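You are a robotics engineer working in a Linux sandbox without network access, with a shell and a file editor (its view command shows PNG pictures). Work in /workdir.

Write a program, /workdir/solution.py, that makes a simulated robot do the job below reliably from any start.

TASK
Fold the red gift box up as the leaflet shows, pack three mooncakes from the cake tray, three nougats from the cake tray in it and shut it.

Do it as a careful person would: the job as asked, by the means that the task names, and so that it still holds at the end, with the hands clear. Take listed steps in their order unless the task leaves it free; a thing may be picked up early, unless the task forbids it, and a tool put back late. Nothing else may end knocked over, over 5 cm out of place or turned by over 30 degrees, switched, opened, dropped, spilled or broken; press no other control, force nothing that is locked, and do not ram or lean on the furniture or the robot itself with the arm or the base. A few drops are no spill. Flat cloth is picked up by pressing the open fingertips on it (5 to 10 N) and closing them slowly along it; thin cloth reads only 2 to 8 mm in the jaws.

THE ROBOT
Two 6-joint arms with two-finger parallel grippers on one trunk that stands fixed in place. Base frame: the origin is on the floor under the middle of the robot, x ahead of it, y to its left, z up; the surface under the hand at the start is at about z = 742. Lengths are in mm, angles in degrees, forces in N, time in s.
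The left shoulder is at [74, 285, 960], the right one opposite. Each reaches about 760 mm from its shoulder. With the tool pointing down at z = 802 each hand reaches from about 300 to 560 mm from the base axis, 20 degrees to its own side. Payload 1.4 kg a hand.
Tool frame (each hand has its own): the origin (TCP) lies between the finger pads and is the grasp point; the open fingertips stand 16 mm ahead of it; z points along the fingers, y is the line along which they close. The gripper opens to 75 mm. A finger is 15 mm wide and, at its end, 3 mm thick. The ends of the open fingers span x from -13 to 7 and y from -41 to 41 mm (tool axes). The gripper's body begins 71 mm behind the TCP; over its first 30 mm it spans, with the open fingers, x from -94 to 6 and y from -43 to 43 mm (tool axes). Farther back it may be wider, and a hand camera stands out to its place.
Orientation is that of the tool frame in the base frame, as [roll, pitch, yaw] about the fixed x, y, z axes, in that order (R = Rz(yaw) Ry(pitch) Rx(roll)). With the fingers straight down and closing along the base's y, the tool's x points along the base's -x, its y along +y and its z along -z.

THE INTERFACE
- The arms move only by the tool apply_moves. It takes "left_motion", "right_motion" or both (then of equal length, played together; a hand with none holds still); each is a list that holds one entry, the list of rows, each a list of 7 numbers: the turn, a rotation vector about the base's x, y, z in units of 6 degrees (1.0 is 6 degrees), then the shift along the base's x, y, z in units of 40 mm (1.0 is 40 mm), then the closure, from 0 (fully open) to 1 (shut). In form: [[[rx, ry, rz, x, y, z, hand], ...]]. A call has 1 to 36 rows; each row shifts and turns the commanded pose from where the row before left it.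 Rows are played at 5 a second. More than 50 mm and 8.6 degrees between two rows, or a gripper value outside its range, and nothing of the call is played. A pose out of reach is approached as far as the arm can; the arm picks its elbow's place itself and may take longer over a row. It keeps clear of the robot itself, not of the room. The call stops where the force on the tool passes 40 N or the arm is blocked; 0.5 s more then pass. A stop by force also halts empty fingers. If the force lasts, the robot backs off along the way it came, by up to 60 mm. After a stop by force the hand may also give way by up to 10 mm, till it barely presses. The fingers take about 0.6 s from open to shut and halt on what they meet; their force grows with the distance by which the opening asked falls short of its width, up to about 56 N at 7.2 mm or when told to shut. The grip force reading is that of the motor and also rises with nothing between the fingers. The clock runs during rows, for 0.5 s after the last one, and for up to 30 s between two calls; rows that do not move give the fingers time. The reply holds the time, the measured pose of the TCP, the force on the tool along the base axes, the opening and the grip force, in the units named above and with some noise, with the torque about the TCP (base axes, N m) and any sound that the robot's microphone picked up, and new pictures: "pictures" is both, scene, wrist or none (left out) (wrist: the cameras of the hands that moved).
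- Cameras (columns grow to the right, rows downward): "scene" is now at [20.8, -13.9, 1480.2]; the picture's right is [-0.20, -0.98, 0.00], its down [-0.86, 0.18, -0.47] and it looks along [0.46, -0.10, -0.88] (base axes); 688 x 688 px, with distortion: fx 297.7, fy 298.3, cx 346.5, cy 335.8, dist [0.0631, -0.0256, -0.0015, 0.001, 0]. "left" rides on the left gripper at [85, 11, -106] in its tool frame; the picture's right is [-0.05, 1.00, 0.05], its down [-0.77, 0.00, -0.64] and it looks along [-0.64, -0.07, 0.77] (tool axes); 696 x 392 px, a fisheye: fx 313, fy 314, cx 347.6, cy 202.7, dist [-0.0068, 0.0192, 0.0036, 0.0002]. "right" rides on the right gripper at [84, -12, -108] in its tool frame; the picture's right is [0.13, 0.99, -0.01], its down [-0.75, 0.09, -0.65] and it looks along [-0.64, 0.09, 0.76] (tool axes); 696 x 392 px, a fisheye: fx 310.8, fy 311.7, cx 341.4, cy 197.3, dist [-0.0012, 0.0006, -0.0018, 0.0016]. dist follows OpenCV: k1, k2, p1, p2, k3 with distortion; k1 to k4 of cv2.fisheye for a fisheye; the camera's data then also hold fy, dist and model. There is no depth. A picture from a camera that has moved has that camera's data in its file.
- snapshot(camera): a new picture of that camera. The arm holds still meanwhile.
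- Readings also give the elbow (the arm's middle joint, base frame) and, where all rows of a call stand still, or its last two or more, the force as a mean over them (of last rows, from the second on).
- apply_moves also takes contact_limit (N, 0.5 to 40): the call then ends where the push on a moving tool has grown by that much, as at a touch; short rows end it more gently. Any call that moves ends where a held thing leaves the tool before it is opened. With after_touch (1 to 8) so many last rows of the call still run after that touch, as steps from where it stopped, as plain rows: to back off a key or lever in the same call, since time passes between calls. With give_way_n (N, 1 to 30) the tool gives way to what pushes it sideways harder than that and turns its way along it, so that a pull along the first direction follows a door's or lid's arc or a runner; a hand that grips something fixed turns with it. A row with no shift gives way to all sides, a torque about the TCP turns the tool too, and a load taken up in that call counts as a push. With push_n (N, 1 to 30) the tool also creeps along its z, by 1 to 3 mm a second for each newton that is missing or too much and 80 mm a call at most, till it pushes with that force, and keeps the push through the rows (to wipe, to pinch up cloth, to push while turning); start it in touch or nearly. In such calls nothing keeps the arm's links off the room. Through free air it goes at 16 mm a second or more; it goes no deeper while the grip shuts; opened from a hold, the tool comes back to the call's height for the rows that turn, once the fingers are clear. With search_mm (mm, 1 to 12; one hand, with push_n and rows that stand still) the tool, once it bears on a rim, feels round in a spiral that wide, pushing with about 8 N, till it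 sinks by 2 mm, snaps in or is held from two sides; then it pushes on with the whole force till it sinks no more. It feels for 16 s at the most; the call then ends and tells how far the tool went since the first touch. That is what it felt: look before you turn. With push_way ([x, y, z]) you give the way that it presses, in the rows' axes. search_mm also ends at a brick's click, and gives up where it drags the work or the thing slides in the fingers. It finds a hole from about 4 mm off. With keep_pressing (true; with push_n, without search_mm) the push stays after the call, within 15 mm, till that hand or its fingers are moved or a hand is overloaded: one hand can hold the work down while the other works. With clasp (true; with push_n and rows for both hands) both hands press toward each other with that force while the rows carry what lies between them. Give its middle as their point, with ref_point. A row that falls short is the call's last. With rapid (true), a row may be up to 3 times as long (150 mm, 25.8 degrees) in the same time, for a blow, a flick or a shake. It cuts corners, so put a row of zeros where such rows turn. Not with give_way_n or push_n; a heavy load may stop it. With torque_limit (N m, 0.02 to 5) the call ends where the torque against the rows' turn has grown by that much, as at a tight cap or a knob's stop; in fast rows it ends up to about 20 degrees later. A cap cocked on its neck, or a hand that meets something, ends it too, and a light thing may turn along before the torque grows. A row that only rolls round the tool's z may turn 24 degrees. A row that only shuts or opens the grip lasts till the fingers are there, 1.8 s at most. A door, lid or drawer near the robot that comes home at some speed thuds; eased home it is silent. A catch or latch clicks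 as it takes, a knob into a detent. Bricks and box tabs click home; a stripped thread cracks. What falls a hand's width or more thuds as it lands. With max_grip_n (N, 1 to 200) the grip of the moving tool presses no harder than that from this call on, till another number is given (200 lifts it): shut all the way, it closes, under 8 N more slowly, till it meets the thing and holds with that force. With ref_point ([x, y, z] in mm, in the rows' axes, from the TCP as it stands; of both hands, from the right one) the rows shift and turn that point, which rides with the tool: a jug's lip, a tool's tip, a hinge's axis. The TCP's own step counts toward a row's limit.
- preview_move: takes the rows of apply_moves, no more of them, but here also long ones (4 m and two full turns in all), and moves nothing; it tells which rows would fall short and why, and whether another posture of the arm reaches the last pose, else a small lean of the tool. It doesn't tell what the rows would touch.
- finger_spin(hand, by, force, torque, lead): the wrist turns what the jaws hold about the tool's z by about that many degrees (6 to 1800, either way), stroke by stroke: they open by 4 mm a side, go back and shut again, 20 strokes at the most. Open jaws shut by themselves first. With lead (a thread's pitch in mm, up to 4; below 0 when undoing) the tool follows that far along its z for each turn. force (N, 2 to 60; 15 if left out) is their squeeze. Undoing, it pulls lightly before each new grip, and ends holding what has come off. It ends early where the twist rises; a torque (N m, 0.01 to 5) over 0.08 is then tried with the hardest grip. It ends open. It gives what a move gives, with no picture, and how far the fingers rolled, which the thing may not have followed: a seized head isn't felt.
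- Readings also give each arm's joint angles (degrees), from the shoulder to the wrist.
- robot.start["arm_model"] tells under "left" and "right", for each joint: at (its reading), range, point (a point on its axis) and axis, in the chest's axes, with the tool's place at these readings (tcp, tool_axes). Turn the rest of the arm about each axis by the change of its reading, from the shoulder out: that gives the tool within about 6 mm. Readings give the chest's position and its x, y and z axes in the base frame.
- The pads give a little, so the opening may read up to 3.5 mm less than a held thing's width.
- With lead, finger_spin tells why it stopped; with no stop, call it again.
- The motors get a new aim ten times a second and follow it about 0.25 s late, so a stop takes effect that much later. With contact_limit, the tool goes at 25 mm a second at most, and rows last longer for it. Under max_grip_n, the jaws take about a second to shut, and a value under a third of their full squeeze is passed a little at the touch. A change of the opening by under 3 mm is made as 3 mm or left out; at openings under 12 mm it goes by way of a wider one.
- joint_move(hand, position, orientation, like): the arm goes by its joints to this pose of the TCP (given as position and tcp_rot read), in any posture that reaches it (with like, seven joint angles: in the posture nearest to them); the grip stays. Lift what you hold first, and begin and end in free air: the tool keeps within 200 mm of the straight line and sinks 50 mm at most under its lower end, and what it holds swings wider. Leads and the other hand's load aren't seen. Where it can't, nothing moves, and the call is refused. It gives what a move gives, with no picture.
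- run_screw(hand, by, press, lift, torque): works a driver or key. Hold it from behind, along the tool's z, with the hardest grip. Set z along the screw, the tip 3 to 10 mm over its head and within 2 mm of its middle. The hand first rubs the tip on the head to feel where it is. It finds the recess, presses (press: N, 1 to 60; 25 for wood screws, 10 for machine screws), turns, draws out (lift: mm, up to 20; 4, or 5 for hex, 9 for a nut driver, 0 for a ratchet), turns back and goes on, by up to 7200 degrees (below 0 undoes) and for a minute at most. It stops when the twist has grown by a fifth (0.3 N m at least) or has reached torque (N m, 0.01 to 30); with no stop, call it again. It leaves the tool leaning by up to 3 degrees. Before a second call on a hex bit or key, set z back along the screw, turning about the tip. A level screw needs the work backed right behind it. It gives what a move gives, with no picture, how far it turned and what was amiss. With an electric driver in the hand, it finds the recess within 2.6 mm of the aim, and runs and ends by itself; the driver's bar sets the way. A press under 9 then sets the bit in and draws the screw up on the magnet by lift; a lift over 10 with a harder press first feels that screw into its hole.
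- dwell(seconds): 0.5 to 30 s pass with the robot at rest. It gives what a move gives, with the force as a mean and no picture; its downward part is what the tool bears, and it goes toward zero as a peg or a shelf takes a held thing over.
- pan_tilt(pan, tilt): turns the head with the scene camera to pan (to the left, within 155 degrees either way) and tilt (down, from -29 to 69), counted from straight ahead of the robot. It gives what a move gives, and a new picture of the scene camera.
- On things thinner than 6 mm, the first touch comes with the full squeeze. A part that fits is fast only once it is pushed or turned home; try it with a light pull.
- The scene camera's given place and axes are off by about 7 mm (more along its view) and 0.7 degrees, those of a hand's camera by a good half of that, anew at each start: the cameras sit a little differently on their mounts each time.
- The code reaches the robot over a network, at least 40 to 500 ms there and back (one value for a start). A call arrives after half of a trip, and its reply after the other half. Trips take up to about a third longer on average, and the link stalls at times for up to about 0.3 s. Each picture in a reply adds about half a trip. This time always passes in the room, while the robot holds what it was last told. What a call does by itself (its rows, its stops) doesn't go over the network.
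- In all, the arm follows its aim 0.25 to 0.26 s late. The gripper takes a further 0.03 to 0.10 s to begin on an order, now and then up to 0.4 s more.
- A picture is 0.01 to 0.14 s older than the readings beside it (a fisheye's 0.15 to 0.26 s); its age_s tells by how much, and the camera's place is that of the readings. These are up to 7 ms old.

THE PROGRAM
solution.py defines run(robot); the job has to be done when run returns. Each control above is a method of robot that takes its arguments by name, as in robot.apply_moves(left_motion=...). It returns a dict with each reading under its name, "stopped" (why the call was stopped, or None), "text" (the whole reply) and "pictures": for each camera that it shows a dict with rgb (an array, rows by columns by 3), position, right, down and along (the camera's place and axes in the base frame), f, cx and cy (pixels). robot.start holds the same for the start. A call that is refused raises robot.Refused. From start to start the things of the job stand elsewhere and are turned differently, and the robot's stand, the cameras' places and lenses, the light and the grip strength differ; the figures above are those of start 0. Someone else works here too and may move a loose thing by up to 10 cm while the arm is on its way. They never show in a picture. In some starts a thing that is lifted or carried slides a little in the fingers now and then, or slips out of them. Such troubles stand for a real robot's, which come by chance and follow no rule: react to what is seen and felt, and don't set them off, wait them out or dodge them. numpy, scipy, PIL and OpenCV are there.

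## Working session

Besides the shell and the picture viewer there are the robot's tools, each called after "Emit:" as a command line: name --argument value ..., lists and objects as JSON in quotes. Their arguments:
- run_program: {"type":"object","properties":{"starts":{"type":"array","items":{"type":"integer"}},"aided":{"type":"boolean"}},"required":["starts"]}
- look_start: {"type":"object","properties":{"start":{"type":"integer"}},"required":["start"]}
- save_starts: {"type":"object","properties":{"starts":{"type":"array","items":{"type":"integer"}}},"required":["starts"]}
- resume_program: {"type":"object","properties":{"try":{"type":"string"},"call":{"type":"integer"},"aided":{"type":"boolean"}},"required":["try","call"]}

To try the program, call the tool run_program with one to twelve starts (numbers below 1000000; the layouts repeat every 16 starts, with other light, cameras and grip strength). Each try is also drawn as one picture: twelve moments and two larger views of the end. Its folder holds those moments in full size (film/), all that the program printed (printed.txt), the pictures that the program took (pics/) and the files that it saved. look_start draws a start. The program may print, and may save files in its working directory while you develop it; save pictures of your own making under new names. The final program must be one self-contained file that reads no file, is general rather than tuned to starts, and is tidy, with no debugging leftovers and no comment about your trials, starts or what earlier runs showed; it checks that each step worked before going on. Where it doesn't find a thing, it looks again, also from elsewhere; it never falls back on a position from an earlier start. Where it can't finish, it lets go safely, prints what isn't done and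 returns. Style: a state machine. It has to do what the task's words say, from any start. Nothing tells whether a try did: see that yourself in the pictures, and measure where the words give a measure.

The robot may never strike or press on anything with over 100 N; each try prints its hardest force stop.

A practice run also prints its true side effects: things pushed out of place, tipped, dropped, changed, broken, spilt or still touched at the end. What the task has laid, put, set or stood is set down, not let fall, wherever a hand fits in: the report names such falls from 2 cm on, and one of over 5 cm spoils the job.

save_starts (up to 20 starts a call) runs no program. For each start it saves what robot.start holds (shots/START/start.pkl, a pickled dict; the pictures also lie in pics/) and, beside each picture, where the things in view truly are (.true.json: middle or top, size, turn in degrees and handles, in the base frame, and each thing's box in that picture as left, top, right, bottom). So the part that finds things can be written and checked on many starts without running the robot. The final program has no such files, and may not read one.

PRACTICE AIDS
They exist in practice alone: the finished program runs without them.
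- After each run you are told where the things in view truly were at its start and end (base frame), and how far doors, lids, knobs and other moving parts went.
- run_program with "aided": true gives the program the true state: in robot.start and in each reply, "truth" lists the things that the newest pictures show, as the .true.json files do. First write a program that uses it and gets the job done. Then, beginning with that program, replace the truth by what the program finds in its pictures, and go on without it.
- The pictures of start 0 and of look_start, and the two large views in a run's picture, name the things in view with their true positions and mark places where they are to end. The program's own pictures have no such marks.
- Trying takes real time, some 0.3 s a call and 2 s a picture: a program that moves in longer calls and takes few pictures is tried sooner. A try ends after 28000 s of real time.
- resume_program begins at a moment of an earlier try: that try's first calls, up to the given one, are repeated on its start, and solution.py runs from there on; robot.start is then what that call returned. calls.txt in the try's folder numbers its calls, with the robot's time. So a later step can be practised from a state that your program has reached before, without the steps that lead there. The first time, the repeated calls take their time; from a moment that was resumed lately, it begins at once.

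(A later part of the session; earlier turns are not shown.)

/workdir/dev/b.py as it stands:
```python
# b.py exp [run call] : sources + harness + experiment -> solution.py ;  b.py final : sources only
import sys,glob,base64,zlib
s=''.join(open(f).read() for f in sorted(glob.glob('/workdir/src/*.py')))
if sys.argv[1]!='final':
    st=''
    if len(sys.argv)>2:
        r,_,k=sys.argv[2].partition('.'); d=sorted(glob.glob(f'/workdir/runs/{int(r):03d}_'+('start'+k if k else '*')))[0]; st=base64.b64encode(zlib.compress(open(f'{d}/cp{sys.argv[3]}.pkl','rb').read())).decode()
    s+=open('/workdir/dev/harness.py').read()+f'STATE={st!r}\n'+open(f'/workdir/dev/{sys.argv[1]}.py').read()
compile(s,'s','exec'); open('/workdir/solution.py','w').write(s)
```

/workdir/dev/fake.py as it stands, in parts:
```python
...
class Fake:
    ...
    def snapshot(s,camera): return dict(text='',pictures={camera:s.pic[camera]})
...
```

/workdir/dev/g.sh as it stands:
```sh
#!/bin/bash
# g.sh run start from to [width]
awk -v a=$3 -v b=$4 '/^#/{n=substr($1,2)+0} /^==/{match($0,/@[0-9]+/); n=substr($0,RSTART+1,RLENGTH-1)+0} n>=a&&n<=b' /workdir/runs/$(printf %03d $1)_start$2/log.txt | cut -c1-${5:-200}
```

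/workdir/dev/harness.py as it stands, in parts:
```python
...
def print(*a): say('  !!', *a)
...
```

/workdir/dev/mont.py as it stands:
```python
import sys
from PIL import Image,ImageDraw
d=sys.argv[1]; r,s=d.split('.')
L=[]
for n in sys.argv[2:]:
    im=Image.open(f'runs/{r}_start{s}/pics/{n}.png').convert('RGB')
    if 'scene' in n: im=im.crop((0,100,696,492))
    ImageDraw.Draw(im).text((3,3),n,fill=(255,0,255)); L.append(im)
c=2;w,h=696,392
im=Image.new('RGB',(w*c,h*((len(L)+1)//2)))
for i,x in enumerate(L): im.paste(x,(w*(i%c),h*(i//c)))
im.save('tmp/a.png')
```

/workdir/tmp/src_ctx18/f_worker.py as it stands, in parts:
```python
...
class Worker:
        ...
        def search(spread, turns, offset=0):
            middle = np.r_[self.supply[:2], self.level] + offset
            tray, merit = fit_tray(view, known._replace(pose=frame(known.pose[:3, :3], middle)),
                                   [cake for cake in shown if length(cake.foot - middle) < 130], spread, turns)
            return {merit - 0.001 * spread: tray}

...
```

View /workdir/tmp/a.png

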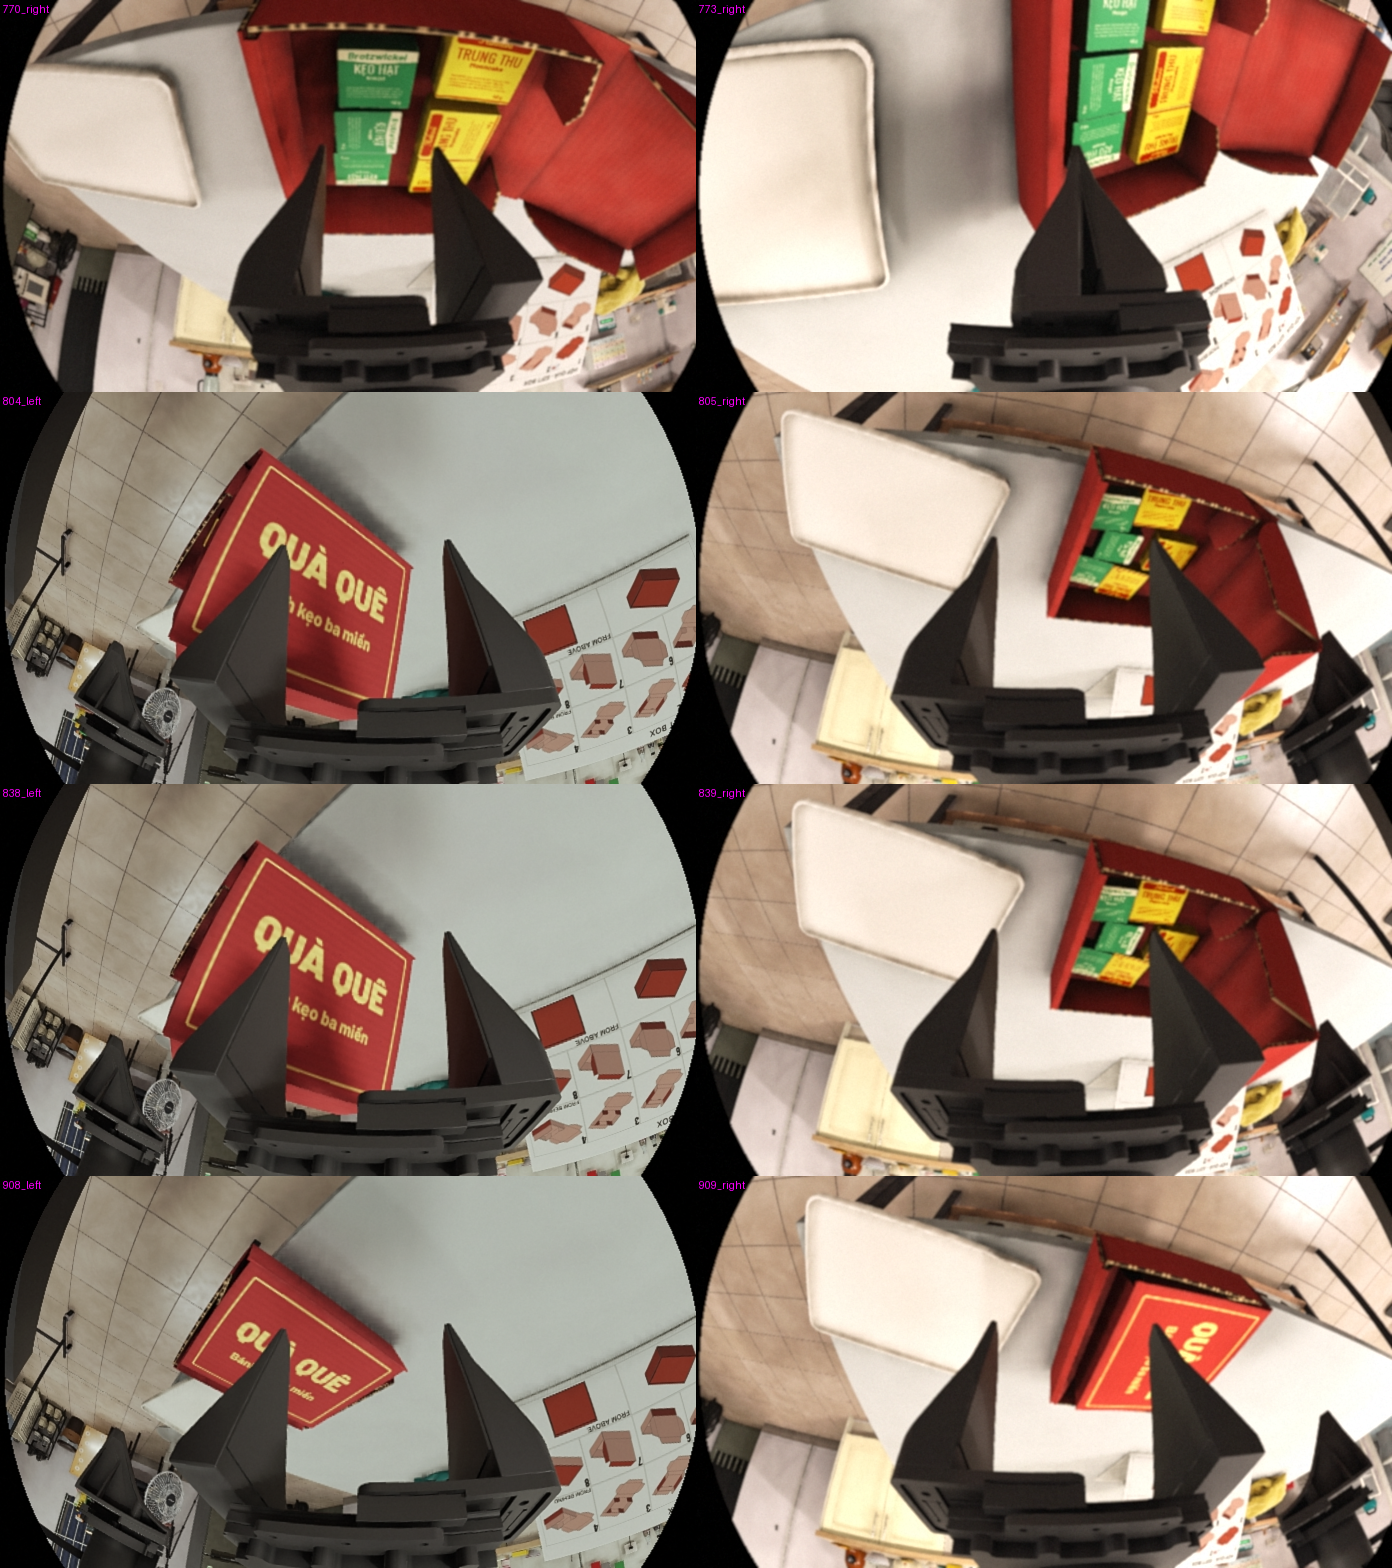

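```bash
cd /workdir && cat > dev/hoiststat.py <<'E'
import glob,re,sys
rows=[]
for f in sorted(glob.glob('runs/*/log.txt')):
    run=int(f.split('/')[1][:3])
    if run<100: continue
    st={}; out=[]; first=None; mx={}; key=None; n=0
    for line in open(f):
        if line.startswith('#'):
            n+=1
            for k,v in re.findall(r'\b(bw|lid|lbe|rbe|llw|rlw)=(-?\d+)',line): st[k]=int(v); mx[k]=max(mx.get(k,-9),int(v))
        if line.startswith('=='):
            if 'raise back' in line and n>5:
                key=key or (min(first.get('lbe',99),first.get('rbe',99)),)
                out.append(f"H ears {first.get('lbe')}/{first.get('rbe')} max {mx.get('bw')},{mx.get('lid')} rest {st.get('bw')},{st.get('lid')}")
            if 'shut lid' in line and n>5:
                out.append(f"S w{first.get('llw')}/{first.get('rlw')} bw{first.get('bw')} max {mx.get('bw')} end {st.get('bw')},{st.get('lid')}")
            first=dict(st); mx={}; n=0
    if out and key: rows.append((key,f.split('/')[1].replace('_start','.'),' | '.join(out)))
rows.sort()
for r in rows[:26]: print(*r[1:])
print('...',len(rows))
for r in rows[26:]:
    if r[2].count('H')>1 or r[2].count('S')>1: print(*r[1:])
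E
python dev/hoiststat.py | cut -c1-220; python dev/mont.py 114.227 564_right 585_right 588_right 608_right 611_right 631_right
```

```text
100.56 H ears 81/77 max None,23 rest None,6 | S w88/93 bw19 max 90 end 90,92
102.81 H ears 77/88 max 53,22 rest 18,5 | S w91/92 bw18 max 88 end 88,92
103.97 H ears 77/90 max None,33 rest None,8 | H ears 81/90 max 21,9 rest 21,7 | S w91/94 bw21 max 87 end 87,88
111.143 H ears 84/77 max 65,13 rest 24,-1 | S w94/94 bw24 max 90 end 90,92
100.50 H ears 78/88 max None,6 rest None,-2 | S w91/94 bw21 max None end 21,46 | S w90/94 bw21 max None end 21,59 | S w66/93 bw85 max None end 85,44 | S w66/93 bw85 max None end 85,44 | S w66/93 bw85 max None end 85,44 |
103.81 H ears 78/90 max None,17 rest None,2 | H ears 79/90 max None,12 rest None,2 | S w90/92 bw24 max 90 end 90,92
111.210 H ears 78/84 max 10,17 rest 10,2 | H ears 79/85 max 12,7 rest 1,-1 | S w94/94 bw18 max 90 end 90,92
100.57 H ears 79/85 max 25,0 rest 25,-1 | S w93/93 bw25 max 88 end 88,92
100.66 H ears 79/93 max None,5 rest 0,-1 | S w95/93 bw21 max 88 end 88,92
101.50 H ears 79/90 max 24,0 rest 24,-1 | S w92/93 bw24 max 88 end 88,92
102.88 H ears 82/79 max 27,-1 rest 27,-1 | S w88/94 bw27 max 87 end 87,88
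103.99 H ears 79/91 max 24,8 rest 24,-1 | S w93/94 bw22 max 90 end 90,92
104.111 H ears 83/79 max 61,9 rest 23,-1
104.95 H ears 83/79 max 62,9 rest 22,-1 | S w88/91 bw22 max 87 end 87,88
101.57 H ears 80/85 max None,11 rest None,-2 | S w94/95 bw17 max 87 end 87,88
101.63 H ears 81/80 max None,6 rest None,-1 | S w93/93 bw21 max 90 end 90,92
101.66 H ears 80/93 max None,9 rest None,-2 | H ears 82/93 max None,9 rest None,-1 | S w94/93 bw21 max 90 end 90,92
101.72 H ears 81/80 max None,6 rest None,-1 | S w91/96 bw23 max 88 end 88,92
102.82 H ears 80/95 max None,3 rest None,-1 | S w94/96 bw19 max 90 end 90,93
103.72 H ears 80/82 max None,6 rest None,-1 | S w91/94 bw19 max 90 end 90,92
103.94 H ears 86/80 max None,6 rest 0,-1 | S w93/94 bw22 max 87 end 87,88
104.50 H ears 80/91 max 15,8 rest 15,-2 | H ears 81/91 max 66,14 rest 23,-1 | H ears 81/91 max 71,13 rest 25,-1 | S w93/95 bw25 max 90 end 90,92
111.134 H ears 80/84 max 61,7 rest 22,-1 | S w93/94 bw22 max 90 end 90,92
111.145 H ears 80/93 max 26,8 rest 26,-1 | S w90/95 bw26 max 87 end 87,88
111.223 H ears 85/80 max None,5 rest 0,-1
100.51 H ears 81/83 max None,6 rest 0,-1 | S w90/94 bw23 max 87 end 87,88
... 68
111.148 H ears 82/90 max 61,3 rest 24,-1 | S w92/96 bw24 max 52 end 52,51 | S w92/96 bw52 max None end 52,57 | S w89/95 bw52 max None end 52,57 | S w92/96 bw52 max None end 52,57 | S w91/96 bw52 max 88 end 88,94
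```

View /workdir/tmp/a.png

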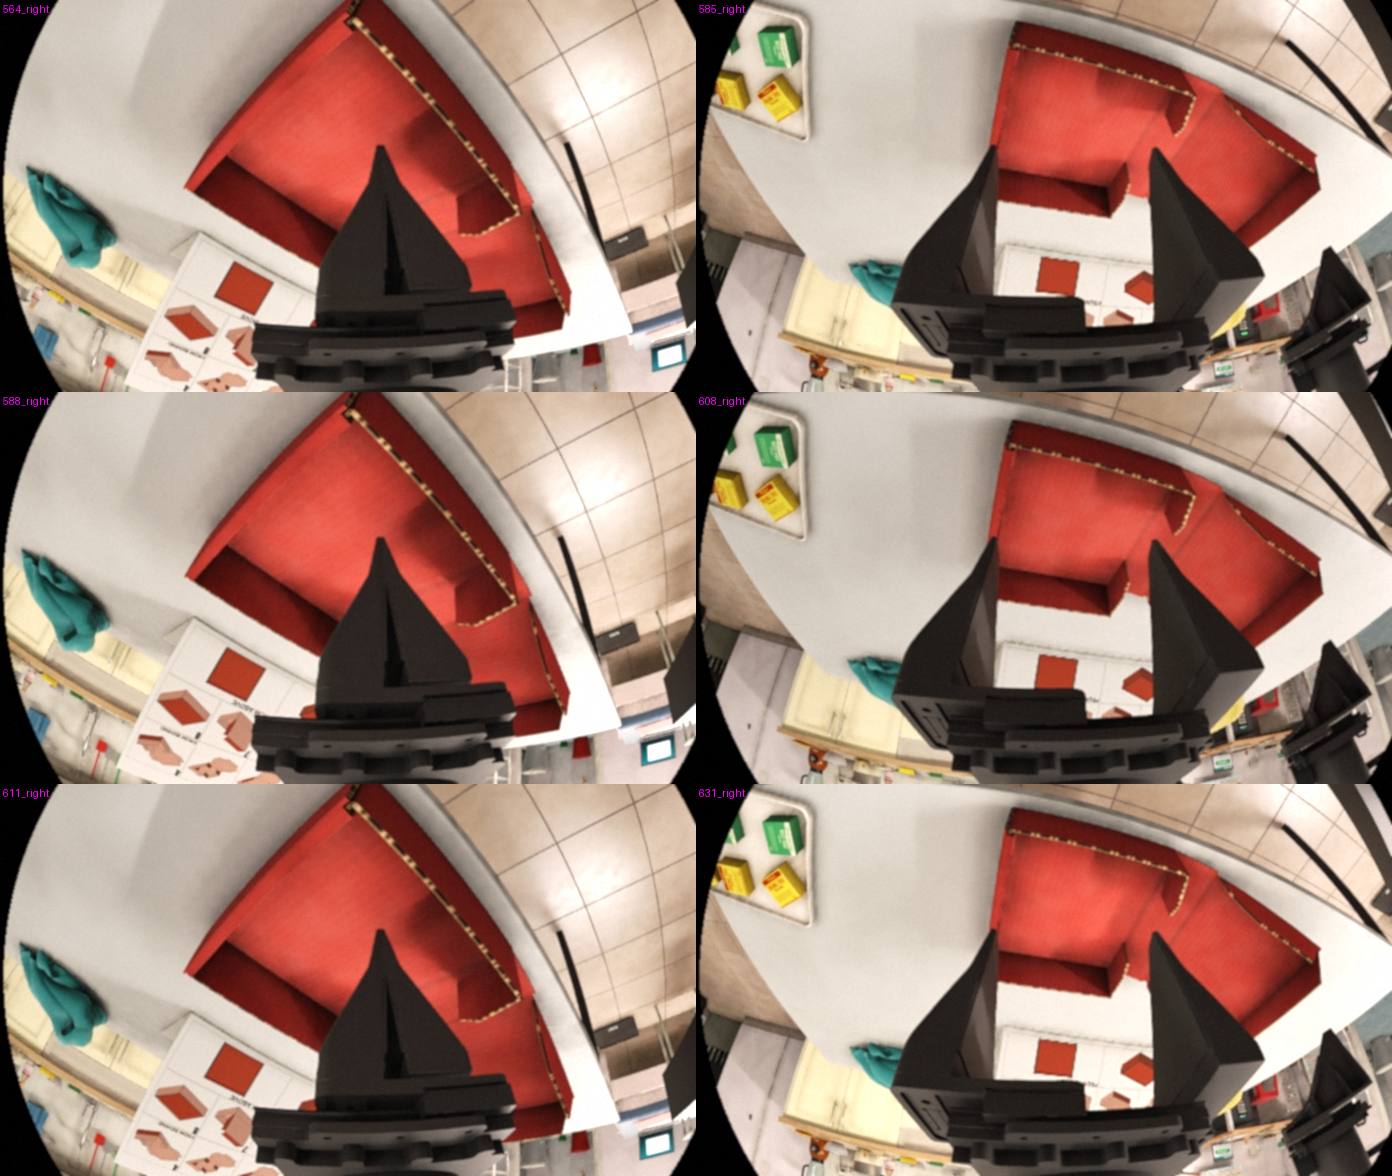

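```bash
cd /workdir && n=$(grep "^== place cake" runs/100_start50/log.txt | tail -1 | sed 's/.*@\([0-9]*\).*/\1/'); dev/g.sh 100 50 $n $((n+38)) 150; cat > dev/earstat.py <<'E'
import glob,re,sys,numpy as np
rows=[]
for f in sorted(glob.glob('runs/*/log.txt')):
    run=int(f.split('/')[1][:3])
    if run<102 or run in(105,106,112,113): continue
    st={}; mx={}; H={'lbe':[],'rbe':[]}; bel={}
    for line in open(f):
        if line.startswith('#'):
            for k,v in re.findall(r'\b(lbe|rbe)=(-?\d+)',line): st[k]=int(v); mx[k]=max(mx.get(k,-9),int(v))
        if line.startswith('   sv'):
            for k,v in re.findall(r'\b(lbe|rbe)=(-?\d+)',line): bel[k]=int(v)
        if line.startswith('=='):
            if 'raise back' in line: break
            for k in H:
                if st.get(k,0)>30 and (not H[k] or abs(H[k][-1][1]-st[k])>1): H[k].append((''.join(w[0] for w in line.split()[1:3]),st[k],mx.get(k),bel.get(k)))
            mx={}
    for k in H:
        if H[k]: rows.append((st[k],f.split('/')[1].replace('_start','.'),k,H[k]))
rows.sort()
for r in rows[:22]+rows[-8:]: print(*r[:3],' '.join('%s:%d(max %s, seen %s)'%h for h in r[3]))
for k in('lbe','rbe'): print(k,np.percentile([r[0] for r in rows if r[2]==k],[0,10,50,90,100]))
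E
python dev/earstat.py
```

```text
== place cake @706 t=1639 cpu=135
#707 l[-23.3 304.8 82.2] F(-1 0 1) w0 r[1.0 -80.5 71.6] F(-1 -0 1) w0
   gl 0.72
   ways l(-25,-90)43 r(0,0,0)26
#710 r[0.0 -79.3 62.8] F(-0 1 5) w0 fw=48 lfe=83
#711 r[0.1 -78.0 61.7] F(-3 -1 8) w0 fw=50 rfe=84 lfe=86
#712 r[-0.1 -76.8 61.2] F(-2 -1 7) w0 iw=70 fw=51 rfe=85 lfe=87
#713 r[-0.3 -76.0 61.0] F(-1 1 8) w0 fw=52 rfe=87 lfe=88
#714 r[-0.4 -74.7 60.4] F(0 -0 10) w0 fw=53 rfe=88 lfe=90
#715 r[0.2 -83.6 59.3] F(1 1 12) w0 iw=72 fw=46 rfe=80 lfe=82
#716 l[-23.4 273.6 39.7] F(4 3 -2) w0 r[0.2 -83.9 58.9] F(-2 1 12) w0 lfe=81
#717 l[-25.3 174.0 151.8] F(3 2 -1) w0 r[0.5 -84.7 58.5] F(-3 1 11) w0 iw=73 fw=45 lid=7
#718 l[-24.6 118.7 173.3] F(3 0 -0) w0 r[0.4 -85.3 58.4] F(-3 -0 10) w0 iw=74 fw=44 lid=8 lfe=80
#719 l[-24.6 65.0 176.8] F(-5 3 -1) w0 r[0.4 -85.5 58.2] F(-2 -1 11) w0 lid=10
#720 l[-23.9 30.0 168.2] F(-1 3 1) w0 r[0.4 -85.6 58.2] F(-2 0 10) w0 lid=26 fw=43
#721 l[-24.0 5.0 152.4] F(-2 4 0) w0 r[0.6 -86.0 57.9] F(2 2 12) w0 lid=39
#722 l[-24.5 -17.6 129.4] F(-5 4 1) w0 r[0.5 -86.2 57.4] F(-4 1 13) w0 lid=53
#723 iw=75 wt=42 fw=42
#724 r[0.7 -67.8 57.3] F(-1 -1 7) w0 iw=73 lf=86 fw=56 rfe=96 lfe=96
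#725 l[-25.0 -27.1 115.0] F(-4 5 1) w0 iw=74 lf=99 lid=60
#726 l[-25.4 -32.9 103.9] F(0 3 1) w0 iw=75 lf=108 lid=66
#727 l[-25.4 -37.7 92.0] F(-4 7 7) w0 lf=115 lid=71
#728 l[-25.7 -43.4 86.6] F(-3 8 11) w0 rgb=(405,-2,738,-7,0) lf=121 iw=78 lid=74 fw=60 rfe=102 lfe=102
#729 r[-0.9 -101.2 100.4] F(2 1 -2) w0 rfe=101
#730 l[-26.0 -54.9 84.7] F(-1 8 17) w0 rgb=(403,-14,738,-7,0) iw=79 wt=41
#731 l[-26.9 -60.6 83.2] F(1 8 25) w0 rgb=(403,-20,738,-7,0) iw=83 wt=37 fw=61
#732 l[-28.0 -59.8 81.8] F(2 7 26) w0 iw=84 lfe=101
#733 l[-28.8 -59.2 79.8] F(1 9 27) w0 iw=85 wt=36 rfe=100
#734 l[-29.4 -57.8 76.0] F(0 6 29) w0 lfe=100
#735 fw=62 lfe=98 rfe=98
#736 l[-24.8 -53.7 90.8] F(3 -2 -0) w0 lf=83 lid=77 iw=77 wt=39 fw=53 rfe=85 lfe=85
#737 lf=81 iw=76 fw=51
#739 l[-110.6 147.0 158.4] F(3 -2 1) w75 r[-68.9 -170.9 160.1] F(-0 -0 -1) w75 rgb=(402,-20,738,-7,0) llw=90 lid=46 lf=80 iw=70 lfe=81
   sv 0.70 (393,4,-6)e(-9,24,3,1) fw=99(51) wt=90(39) iw=90(70) bw=80(21) lid=18(46) rs=81
== shut lid @742 t=1715 cpu=139
#743 l[-24.4 90.5 232.4] F(1 0 1) w0 r[-0.9 -81.5 70.7] F(-4 -3 -0) w15
   gl 0.33
   ways l(-25,-90)39 r(0,0,0)26
  !! shut lid: the box is not where it was
79 103.81 lbe te:79(max 136, seen 79)
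79 104.127 rbe te:80(max 136, seen 78)
79 111.210 lbe te:79(max 134, seen 75)
80 104.95 rbe te:80(max 137, seen 80)
81 103.104 lbe te:81(max 138, seen 79)
81 103.94 rbe te:81(max 138, seen 77)
81 103.97 lbe te:81(max 138, seen 81) rf:77(max 77, seen 81)
81 103.99 lbe te:79(max 136, seen 75)
81 104.111 rbe te:80(max 136, seen 79)
81 104.50 lbe te:81(max 138, seen 80)
81 111.143 rbe te:78(max 133, seen 83)
81 111.223 rbe te:81(max 137, seen 78)
82 102.81 lbe te:82(max 140, seen 81) r@:79(max 79, seen 81) rf:77(max 77, seen 81)
82 102.82 lbe te:82(max 139, seen 80) rf:80(max 80, seen 80)
82 102.83 lbe te:82(max 140, seen 82)
82 102.88 lbe te:82(max 140, seen 80)
82 102.89 lbe te:82(max 140, seen 75)
82 102.90 lbe te:82(max 140, seen 81)
82 103.59 lbe te:82(max 140, seen 78)
82 103.88 lbe te:82(max 140, seen 80)
82 103.95 lbe te:84(max 144, seen 81) rf:82(max 82, seen 81)
82 104.110 rbe te:82(max 140, seen 81)
91 111.136 rbe te:91(max 154, seen 90)
92 102.87 rbe te:92(max 157, seen 92)
92 103.104 rbe te:92(max 156, seen 93)
93 111.145 rbe te:93(max 158, seen 91)
94 102.83 rbe te:94(max 160, seen 94)
94 103.88 rbe te:95(max 162, seen 95)
95 102.82 rbe te:96(max 163, seen 94)
96 111.139 rbe te:97(max 165, seen 96)
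lbe [79. 81. 83. 86. 89.]
rbe [79.  81.  86.  92.3 96. ]
```

```bash
cd /workdir && sed -n '720,752p' runs/114_start227/calls.txt | awk '{printf "%s:%s:%s ",$1,$2,substr($4,1,3)}'; cat > solution.py <<'E'
def run(robot):
    T = {}
    for c in ("scene", "left", "right"):
        r = robot.snapshot(camera=c)
        for t in r.get("truth") or []:
            if "now" in t: T[t["name"][13:]] = round(t["now"])
    print(T, r["left_contact_force"], r["right_contact_force"])
E
cp solution.py dev/probe.py
```

```text
720:1490.7:app 721:1492.4:app 722:1492.6:sna 723:1500.5:app 724:1500.7:sna 725:1501.0:sna 726:1502.6:app 727:1503.5:app 728:1504.4:app 729:1506.3:app 730:1508.2:app 731:1511.0:app 732:1512.7:app 733:1514.3:app 734:1515.6:app 735:1517.1:app 736:1518.4:app 737:1523.1:dwe 738:1526.2:app 739:1527.6:app 740:1528.7:app 741:1529.9:app 742:1531.0:app 743:1533.3:app 744:1535.1:app 745:1536.8:app 746:1538.4:app 747:1540.1:app 748:1542.0:app 749:1548.8:dwe 750:1550.8:app 751:1554.5:dwe 752:1554.8:sna 
```

Emit:
resume_program --try "114_start227" --call 735 --aided true

```text
start 227: the program crashed; ended at 1518 s after 3 calls; force stops 0; side effects: gift tray was pushed out of place; gift roll is still touched; gift lid is still touched; picture: runs/115_start227/film.png
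truly, at the start (base frame, mm): red gift box middle [457.0, 242.0, 741.0], turned 30.0 degrees; mooncake middle [629.0, -216.0, 753.0], turned -156.0 degrees; red gift box inside top [457.0, 244.0, 743.0], turned 30.0 degrees; mooncake middle [628.0, -143.0, 753.0], turned -178.0 degrees; mooncake middle [621.0, -47.0, 753.0], turned 128.0 degrees; nougat middle [542.0, -139.0, 753.0], turned 7.0 degrees; nougat middle [548.0, -207.0, 753.0], turned -143.0 degrees; nougat middle [541.0, -35.0, 753.0], turned 8.0 degrees; red gift box left side middle [347.0, 178.0, 741.0], turned to 0.0 degrees (shut 90.0, open 0.0); red gift box left front ear middle [404.0, 80.0, 741.0], turned to -0.0 degrees (shut 90.0, open 0.0); red gift box left back ear middle [290.0, 275.0, 741.0], turned to 0.0 degrees (shut 90.0, open 0.0); red gift box front wall middle [515.0, 145.0, 741.0], turned to -0.0 degrees (shut 90.0, open 0.0); red gift box wall top middle [530.0, 119.0, 741.0], turned to -0.0 degrees (shut 90.0, open 0.0); red gift box inner wall middle [545.0, 93.0, 741.0], turned to 0.0 degrees (shut 90.0, open 0.0); red gift box back wall middle [400.0, 340.0, 741.0], turned to -0.0 degrees (shut 90.0, open 0.0); red gift box left lid wing middle [242.0, 377.0, 741.0], turned to 0.0 degrees (shut 90.0, open 0.0)
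truly, at the end (base frame, mm): red gift box middle [432.0, -33.0, 741.0], turned 11.0 degrees; mooncake middle [492.0, -10.0, 752.0], turned -82.0 degrees; red gift box inside top [432.0, -32.0, 743.0], turned 11.0 degrees; mooncake middle [427.0, 4.0, 752.0], turned -169.0 degrees; mooncake middle [362.0, -35.0, 752.0], turned 103.0 degrees; nougat middle [485.0, -60.0, 752.0], turned -82.0 degrees; nougat middle [439.0, -61.0, 752.0], turned 12.0 degrees; nougat middle [392.0, -78.0, 752.0], turned 103.0 degrees; red gift box wall top middle [448.0, -114.0, 795.0], turned to 77.4 degrees (shut 90.0, open 0.0); red gift box inner wall middle [447.0, -111.0, 770.0], turned to 101.6 degrees (shut 90.0, open 0.0); red gift box front wall middle [449.0, -118.0, 768.0], turned to 90.5 degrees (shut 90.0, open 0.0); red gift box lid flap middle [436.0, -54.0, 885.0], turned to 82.9 degrees (shut 90.0, open 0.0); red gift box lid middle [422.0, 20.0, 843.0], turned to 77.6 degrees (shut 90.0, open 0.0); red gift box left front ear middle [377.0, -128.0, 769.0], turned to 90.7 degrees (shut 90.0, open 0.0); red gift box left lid wing middle [340.0, -10.0, 832.0], turned to 120.8 degrees (shut 90.0, open 0.0); red gift box right lid wing middle [510.0, 22.0, 832.0], turned to 120.3 degrees (shut 90.0, open 0.0)
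truly, parts that move: red gift box left side turns from 90 (shut) to 0 (open) degrees: 0 at the start, 0 to 135 on the way, 88.5 at the end; red gift box left front ear turns from 90 (shut) to 0 (open) degrees: -0 at the start, -1.4 to 147.7 on the way, 90.7 at the end; red gift box left back ear turns from 90 (shut) to 0 (open) degrees: 0 at the start, -1.4 to 131.7 on the way, 76.6 at the end; red gift box front wall turns from 90 (shut) to 0 (open) degrees: -0 at the start, -0 to 92.9 on the way, 90.5 at the end; red gift box wall top turns from 90 (shut) to 0 (open) degrees: -0 at the start, -0 to 83.1 on the way, 77.4 at the end; red gift box inner wall turns from 90 (shut) to 0 (open) degrees: 0 at the start, 0 to 121.2 on the way, 101.6 at the end; red gift box back wall turns from 90 (shut) to 0 (open) degrees: -0 at the start, -0.1 to 17 on the way, 16.4 at the end; red gift box left lid wing turns from 90 (shut) to 0 (open) degrees: 0 at the start, 0 to 156.5 on the way, 120.8 at the end
Traceback (most recent call last):
  File "solution.py", line 7, in run
    print(T, r["left_contact_force"], r["right_contact_force"])
             ~^^^^^^^^^^^^^^^^^^^^^^
KeyError: 'left_contact_force'
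```

```bash
cd /workdir && python dev/b.py final; ls -d runs/115*; ls runs/115*/pics | tail
```

```text
runs/115_start227
797_scene.json
797_scene.png
798_left.json
798_left.png
799_right.json
799_right.png
```

```bash
cd /workdir; cat > dev/hoist2.py <<'E'
import glob,re,sys,numpy as np
rows=[]
for f in sorted(glob.glob('runs/*/log.txt')):
    run=int(f.split('/')[1][:3])
    if run<100: continue
    seg=[]; st={}; first={}
    for line in open(f):
        seg.append(line)
        if line.startswith('#'):
            for k,v in re.findall(r'\b(lbe|rbe)=(-?\d+)',line): st[k]=int(v)
        if line.startswith('=='):
            if 'raise back' in line and any('ways' in l for l in seg):
                i=max(k for k,l in enumerate(seg) if l.startswith('   ways')); h=seg[i].split()[1][0]
                P=[(float(m[2]),float(m[3]),int(m[5]),int(m[6]),int(m[7]),'!' in l) for l in seg[i:] for m in [re.search(h+r'\[(\S+) (\S+) (\S+)\] F\((\S+) (\S+) (\S+)\) w(\d+)',l)] if m]
                sv=[l for l in seg if l.startswith('   sv')]
                if len(P)>7 and sv: rows.append((P[6][4],P[6][1],f.split('/')[1].replace('_start','.'),min(first.get('lbe',99),first.get('rbe',99)),''.join('%d%s'%(p[4],'!' if p[5] else ' ') for p in P[1:7]),P[6][:4],' '.join(re.findall(r'(?:bw|lid)=\S+',sv[-1]))))
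            seg=[]; first=dict(st)
rows.sort()
for r in rows[:24]+rows[-4:]: print(*r[2:])
print(len(rows))
E
python dev/hoist2.py
```

```text
102.88 79 2 2 3 3 3 3  (107.4, 111.4, 10, -6) bw=20(27) lid=8(-1)
104.46 82 2 3 3 3 3 3  (107.0, 111.6, -2, -5) bw=20(27) lid=9(-1)
101.50 79 2 2 2 2 3 3  (108.2, 112.3, 6, -4) bw=24
102.89 81 2 2 3 3 3 3  (108.0, 112.6, 5, -4) bw=26
111.145 80 2 2 2 2 2 3  (109.0, 112.6, 9, -5) bw=25
100.49 82 2 2 3 3 3 3  (106.6, 112.7, 7, -6) bw=20(27) lid=8(-1)
104.113 82 2 2 3 3 3 3  (109.4, 112.9, 11, -5) bw=25
100.57 79 2 3 3 3 3 3  (109.6, 113.4, 7, -5) bw=24
102.85 83 2 3 3 3 3 3  (109.0, 113.9, 5, -6) bw=25
100.54 84 2 2 3 3 3 3  (111.2, 114.5, 3, -1) bw=19(23)
101.63 80 2 2 2 2 4 3  (107.5, 114.8, 9, -4) bw=18(-0)
103.99 79 3 3 3 3 3 3  (107.6, 114.8, 8, -4) bw=24
111.210 79 2 2 2 2 3 3  (107.4, 115.2, 7, -4) bw=18(1) lid=0
103.81 79 3 3 3 3 3 3  (111.2, 115.3, 6, -1) bw=18(0)
104.95 79 2 2 2 3 3 3  (109.7, 115.5, 9, -3) bw=19(22)
101.77 84 2 2 3 3 3 3  (110.1, 116.0, 9, -2) bw=19(22)
103.109 83 3 3 3 3 3 3  (112.8, 116.1, 9, -2) bw=18(0)
104.50 81 3 3 3 3 3 3  (113.0, 116.2, 7, -2) bw=24 lid=1
103.81 78 3 3 3 3 3 3  (108.1, 116.3, 8, -1) bw=11(0) lid=9(2)
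103.88 81 2 2 3 3 3 3  (109.3, 116.3, 0, -1) bw=19(-0) lid=4(-1)
111.141 84 3 3 3 3 3 3  (110.4, 116.3, 9, -3) bw=19(22) lid=4(-1)
101.61 82 3 3 3 3 3 3  (110.7, 116.4, 6, -2) bw=19(-0)
103.92 84 3 3 3 3 3 3  (110.5, 116.4, 6, -2) bw=18(21)
104.125 81 2 2 2 2 3 3  (111.8, 116.4, 10, -3) bw=17(0)
100.66 79 2 3 3 3 4 5  (112.7, 115.3, 6, -5) bw=27(-0)
101.52 82 2 2 2 3 4 5  (110.7, 116.2, 0, -2) bw=24
111.148 82 3 3 3 3 4 5  (110.7, 116.4, 7, -4) bw=23
102.82 80 2 2 2 2 3 5  (112.9, 117.9, 10, -2) bw=18(-0)
74
```

```bash
cd /workdir; for r in 111_start210 104_start50; do n=$(grep "^== raise back" runs/$r/log.txt | head -1 | sed 's/.*@\([0-9]*\).*/\1/'); dev/g.sh ${r%%_*} ${r##*start} $((n-18)) $n 150; done; grep -A400 "^== raise back" runs/111_start210/log.txt | grep "sv \|^==" | head -4
```

```text
#501 r[-76.8 -30.8 1.9] F(2 2 5) w0
#502 r[-76.6 -31.2 1.6] F(-2 -3 7) w0
#503 r[-77.6 -31.6 -0.1] F(2 2 16) w0
#504 l[91.8 199.4 21.2] F(0 0 1) w40 r[-77.6 -31.7 -0.1] F(2 2 16) w0
#505 l[92.6 199.2 21.0] F(2 0 1) w3 rlw=99
#506 l[92.2 197.5 41.2] F(7 -2 -4) w3 r[-77.4 -32.1 1.1] F(1 2 20) w0 rgb=(399,38,743,2,3) rlw=96 lid=-3
#507 l[91.0 189.3 69.8] F(-2 4 -3) w3 r[-77.8 -33.0 2.5] F(-1 1 26) w0 rgb=(399,36,753,1,8) rlw=90
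#508 l[94.3 169.3 93.1] F(-2 5 -3) w3 r[-76.1 -34.2 3.6] F(-0 0 25) w0 rgb=(402,32,757,-1,11) rlw=88 ls=88 lid=2
#509 l[99.2 145.5 110.6] F(-1 8 -1) w3 r[-74.6 -35.1 4.4] F(-1 -0 26) w0 rgb=(405,27,761,-4,13) rlw=86 lid=11
#510 l[102.9 116.1 121.4] F(-0 6 -0) w3 r[-73.5 -35.7 4.3] F(0 -2 22) w0 rgb=(408,22,759,-7,12) iw=101 wt=78 lid=17
#511 rgb=(408,21,756,-7,10) rlw=88 rbe=85 lid=9
#512 l[88.1 163.9 77.8] F(3 -2 -3) w3 r[-79.1 -34.0 0.1] F(-0 2 17) w0 rgb=(397,37,739,2,1) rlw=96 lid=8
#513 l[91.0 167.3 81.1] F(0 0 1) w40 rgb=(397,37,738,3,0) rlw=94 lbe=79
#514 l[91.0 143.5 130.5] F(-1 1 -3) w40 r[-79.4 -33.9 -0.3] F(-0 0 16) w0
#515 r[-78.6 -35.0 19.0] F(0 1 -3) w0
#516 l[-83.7 274.7 164.3] F(2 -1 2) w74 r[-96.3 -45.7 162.9] F(2 3 1) w75 lf=83 llw=94 lid=2
#517 bw=10
   sv 0.99 (387,37,3)e(-10,-0,2,-0) wt=90(78) iw=90(101) bw=9 lid=5(2)
== raise back @519 t=1272 cpu=127
   slide (380,60,3)
#468 r[-76.3 -32.0 0.8] F(-1 -1 4) w0
#469 r[-76.8 -31.6 0.4] F(1 1 9) w0
#470 r[-78.9 -31.4 -1.1] F(-0 -1 17) w0
#471 l[91.2 198.8 21.6] F(-3 1 3) w39 r[-78.9 -31.3 -1.1] F(-0 0 17) w0
#472 l[91.5 198.7 20.9] F(3 -1 0) w2 rlw=100
#473 l[91.4 197.9 41.7] F(6 -2 -5) w2 r[-78.3 -32.3 -0.1] F(0 2 20) w0 rgb=(402,34,743,2,3) rlw=97 lid=-4
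#474 l[91.0 188.4 69.2] F(-6 4 -3) w3 r[-78.6 -32.7 1.9] F(-1 0 23) w0 rgb=(403,32,752,1,8) rlw=92 lid=-3
#475 l[92.6 169.5 93.2] F(-2 5 -3) w3 r[-76.6 -34.2 2.5] F(-2 -1 22) w0 rgb=(404,29,755,-1,10) rlw=90 lid=0
#476 l[96.4 144.0 111.2] F(-4 8 -2) w3 r[-76.0 -34.6 3.1] F(-2 -1 24) w0 rgb=(407,24,758,-3,11) rlw=88 ls=88 lid=8
#477 l[97.0 113.6 119.5] F(-2 6 -1) w3 r[-75.3 -35.1 1.6] F(-2 -1 21) w0 rgb=(408,24,751,-3,7) rlw=91 ls=89 lid=0
#478 rgb=(408,23,751,-3,7) rlw=92
#479 l[88.1 162.6 77.3] F(0 -3 -1) w3 r[-79.4 -33.5 -1.0] F(-2 -1 15) w0 rgb=(400,33,738,3,0) rlw=98 lid=7
#480 l[90.1 166.8 79.2] F(3 -1 -1) w40 rlw=95 lbe=81
#481 l[91.7 143.4 129.3] F(-0 1 -3) w40 r[-79.4 -33.6 -1.0] F(-2 0 15) w0
#482 r[-79.2 -34.4 18.1] F(0 1 -2) w0
#483 l[-82.8 276.3 165.9] F(2 -1 0) w74 r[-97.7 -46.0 163.9] F(-1 -1 -1) w75 lid=-2
#484 bw=15
   sv 0.99 (392,33,3)e(-8,0,2,-0) bw=11(15) lid=4(-2)
== raise back @486 t=1197 cpu=107
== raise back @519 t=1272 cpu=127
   sv 0.97 (383,58,3)e(-9,0,2,0) wt=90(78) iw=90(101)
   sv 0.97 (383,59,3)e(-9,1,2,0) wt=90(78) iw=90(101)
   sv 0.80 (398,-5,-15)e(-10,-1,3,2) wt=90(78) iw=90(101)
```

```bash
cd /workdir && cmp solution.py tmp/final_v2.py && cmp solution.py runs/114_start235/solution.py && echo "solution.py is the file of run 114"; python dev/ver.py 114
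```

```text
solution.py is the file of run 114
```

Emit:
save_starts --starts '[1000]'

```text
shots/1000: start.pkl, pics/000_scene.true.json, pics/000_right.true.json, pics/000_left.true.json
```

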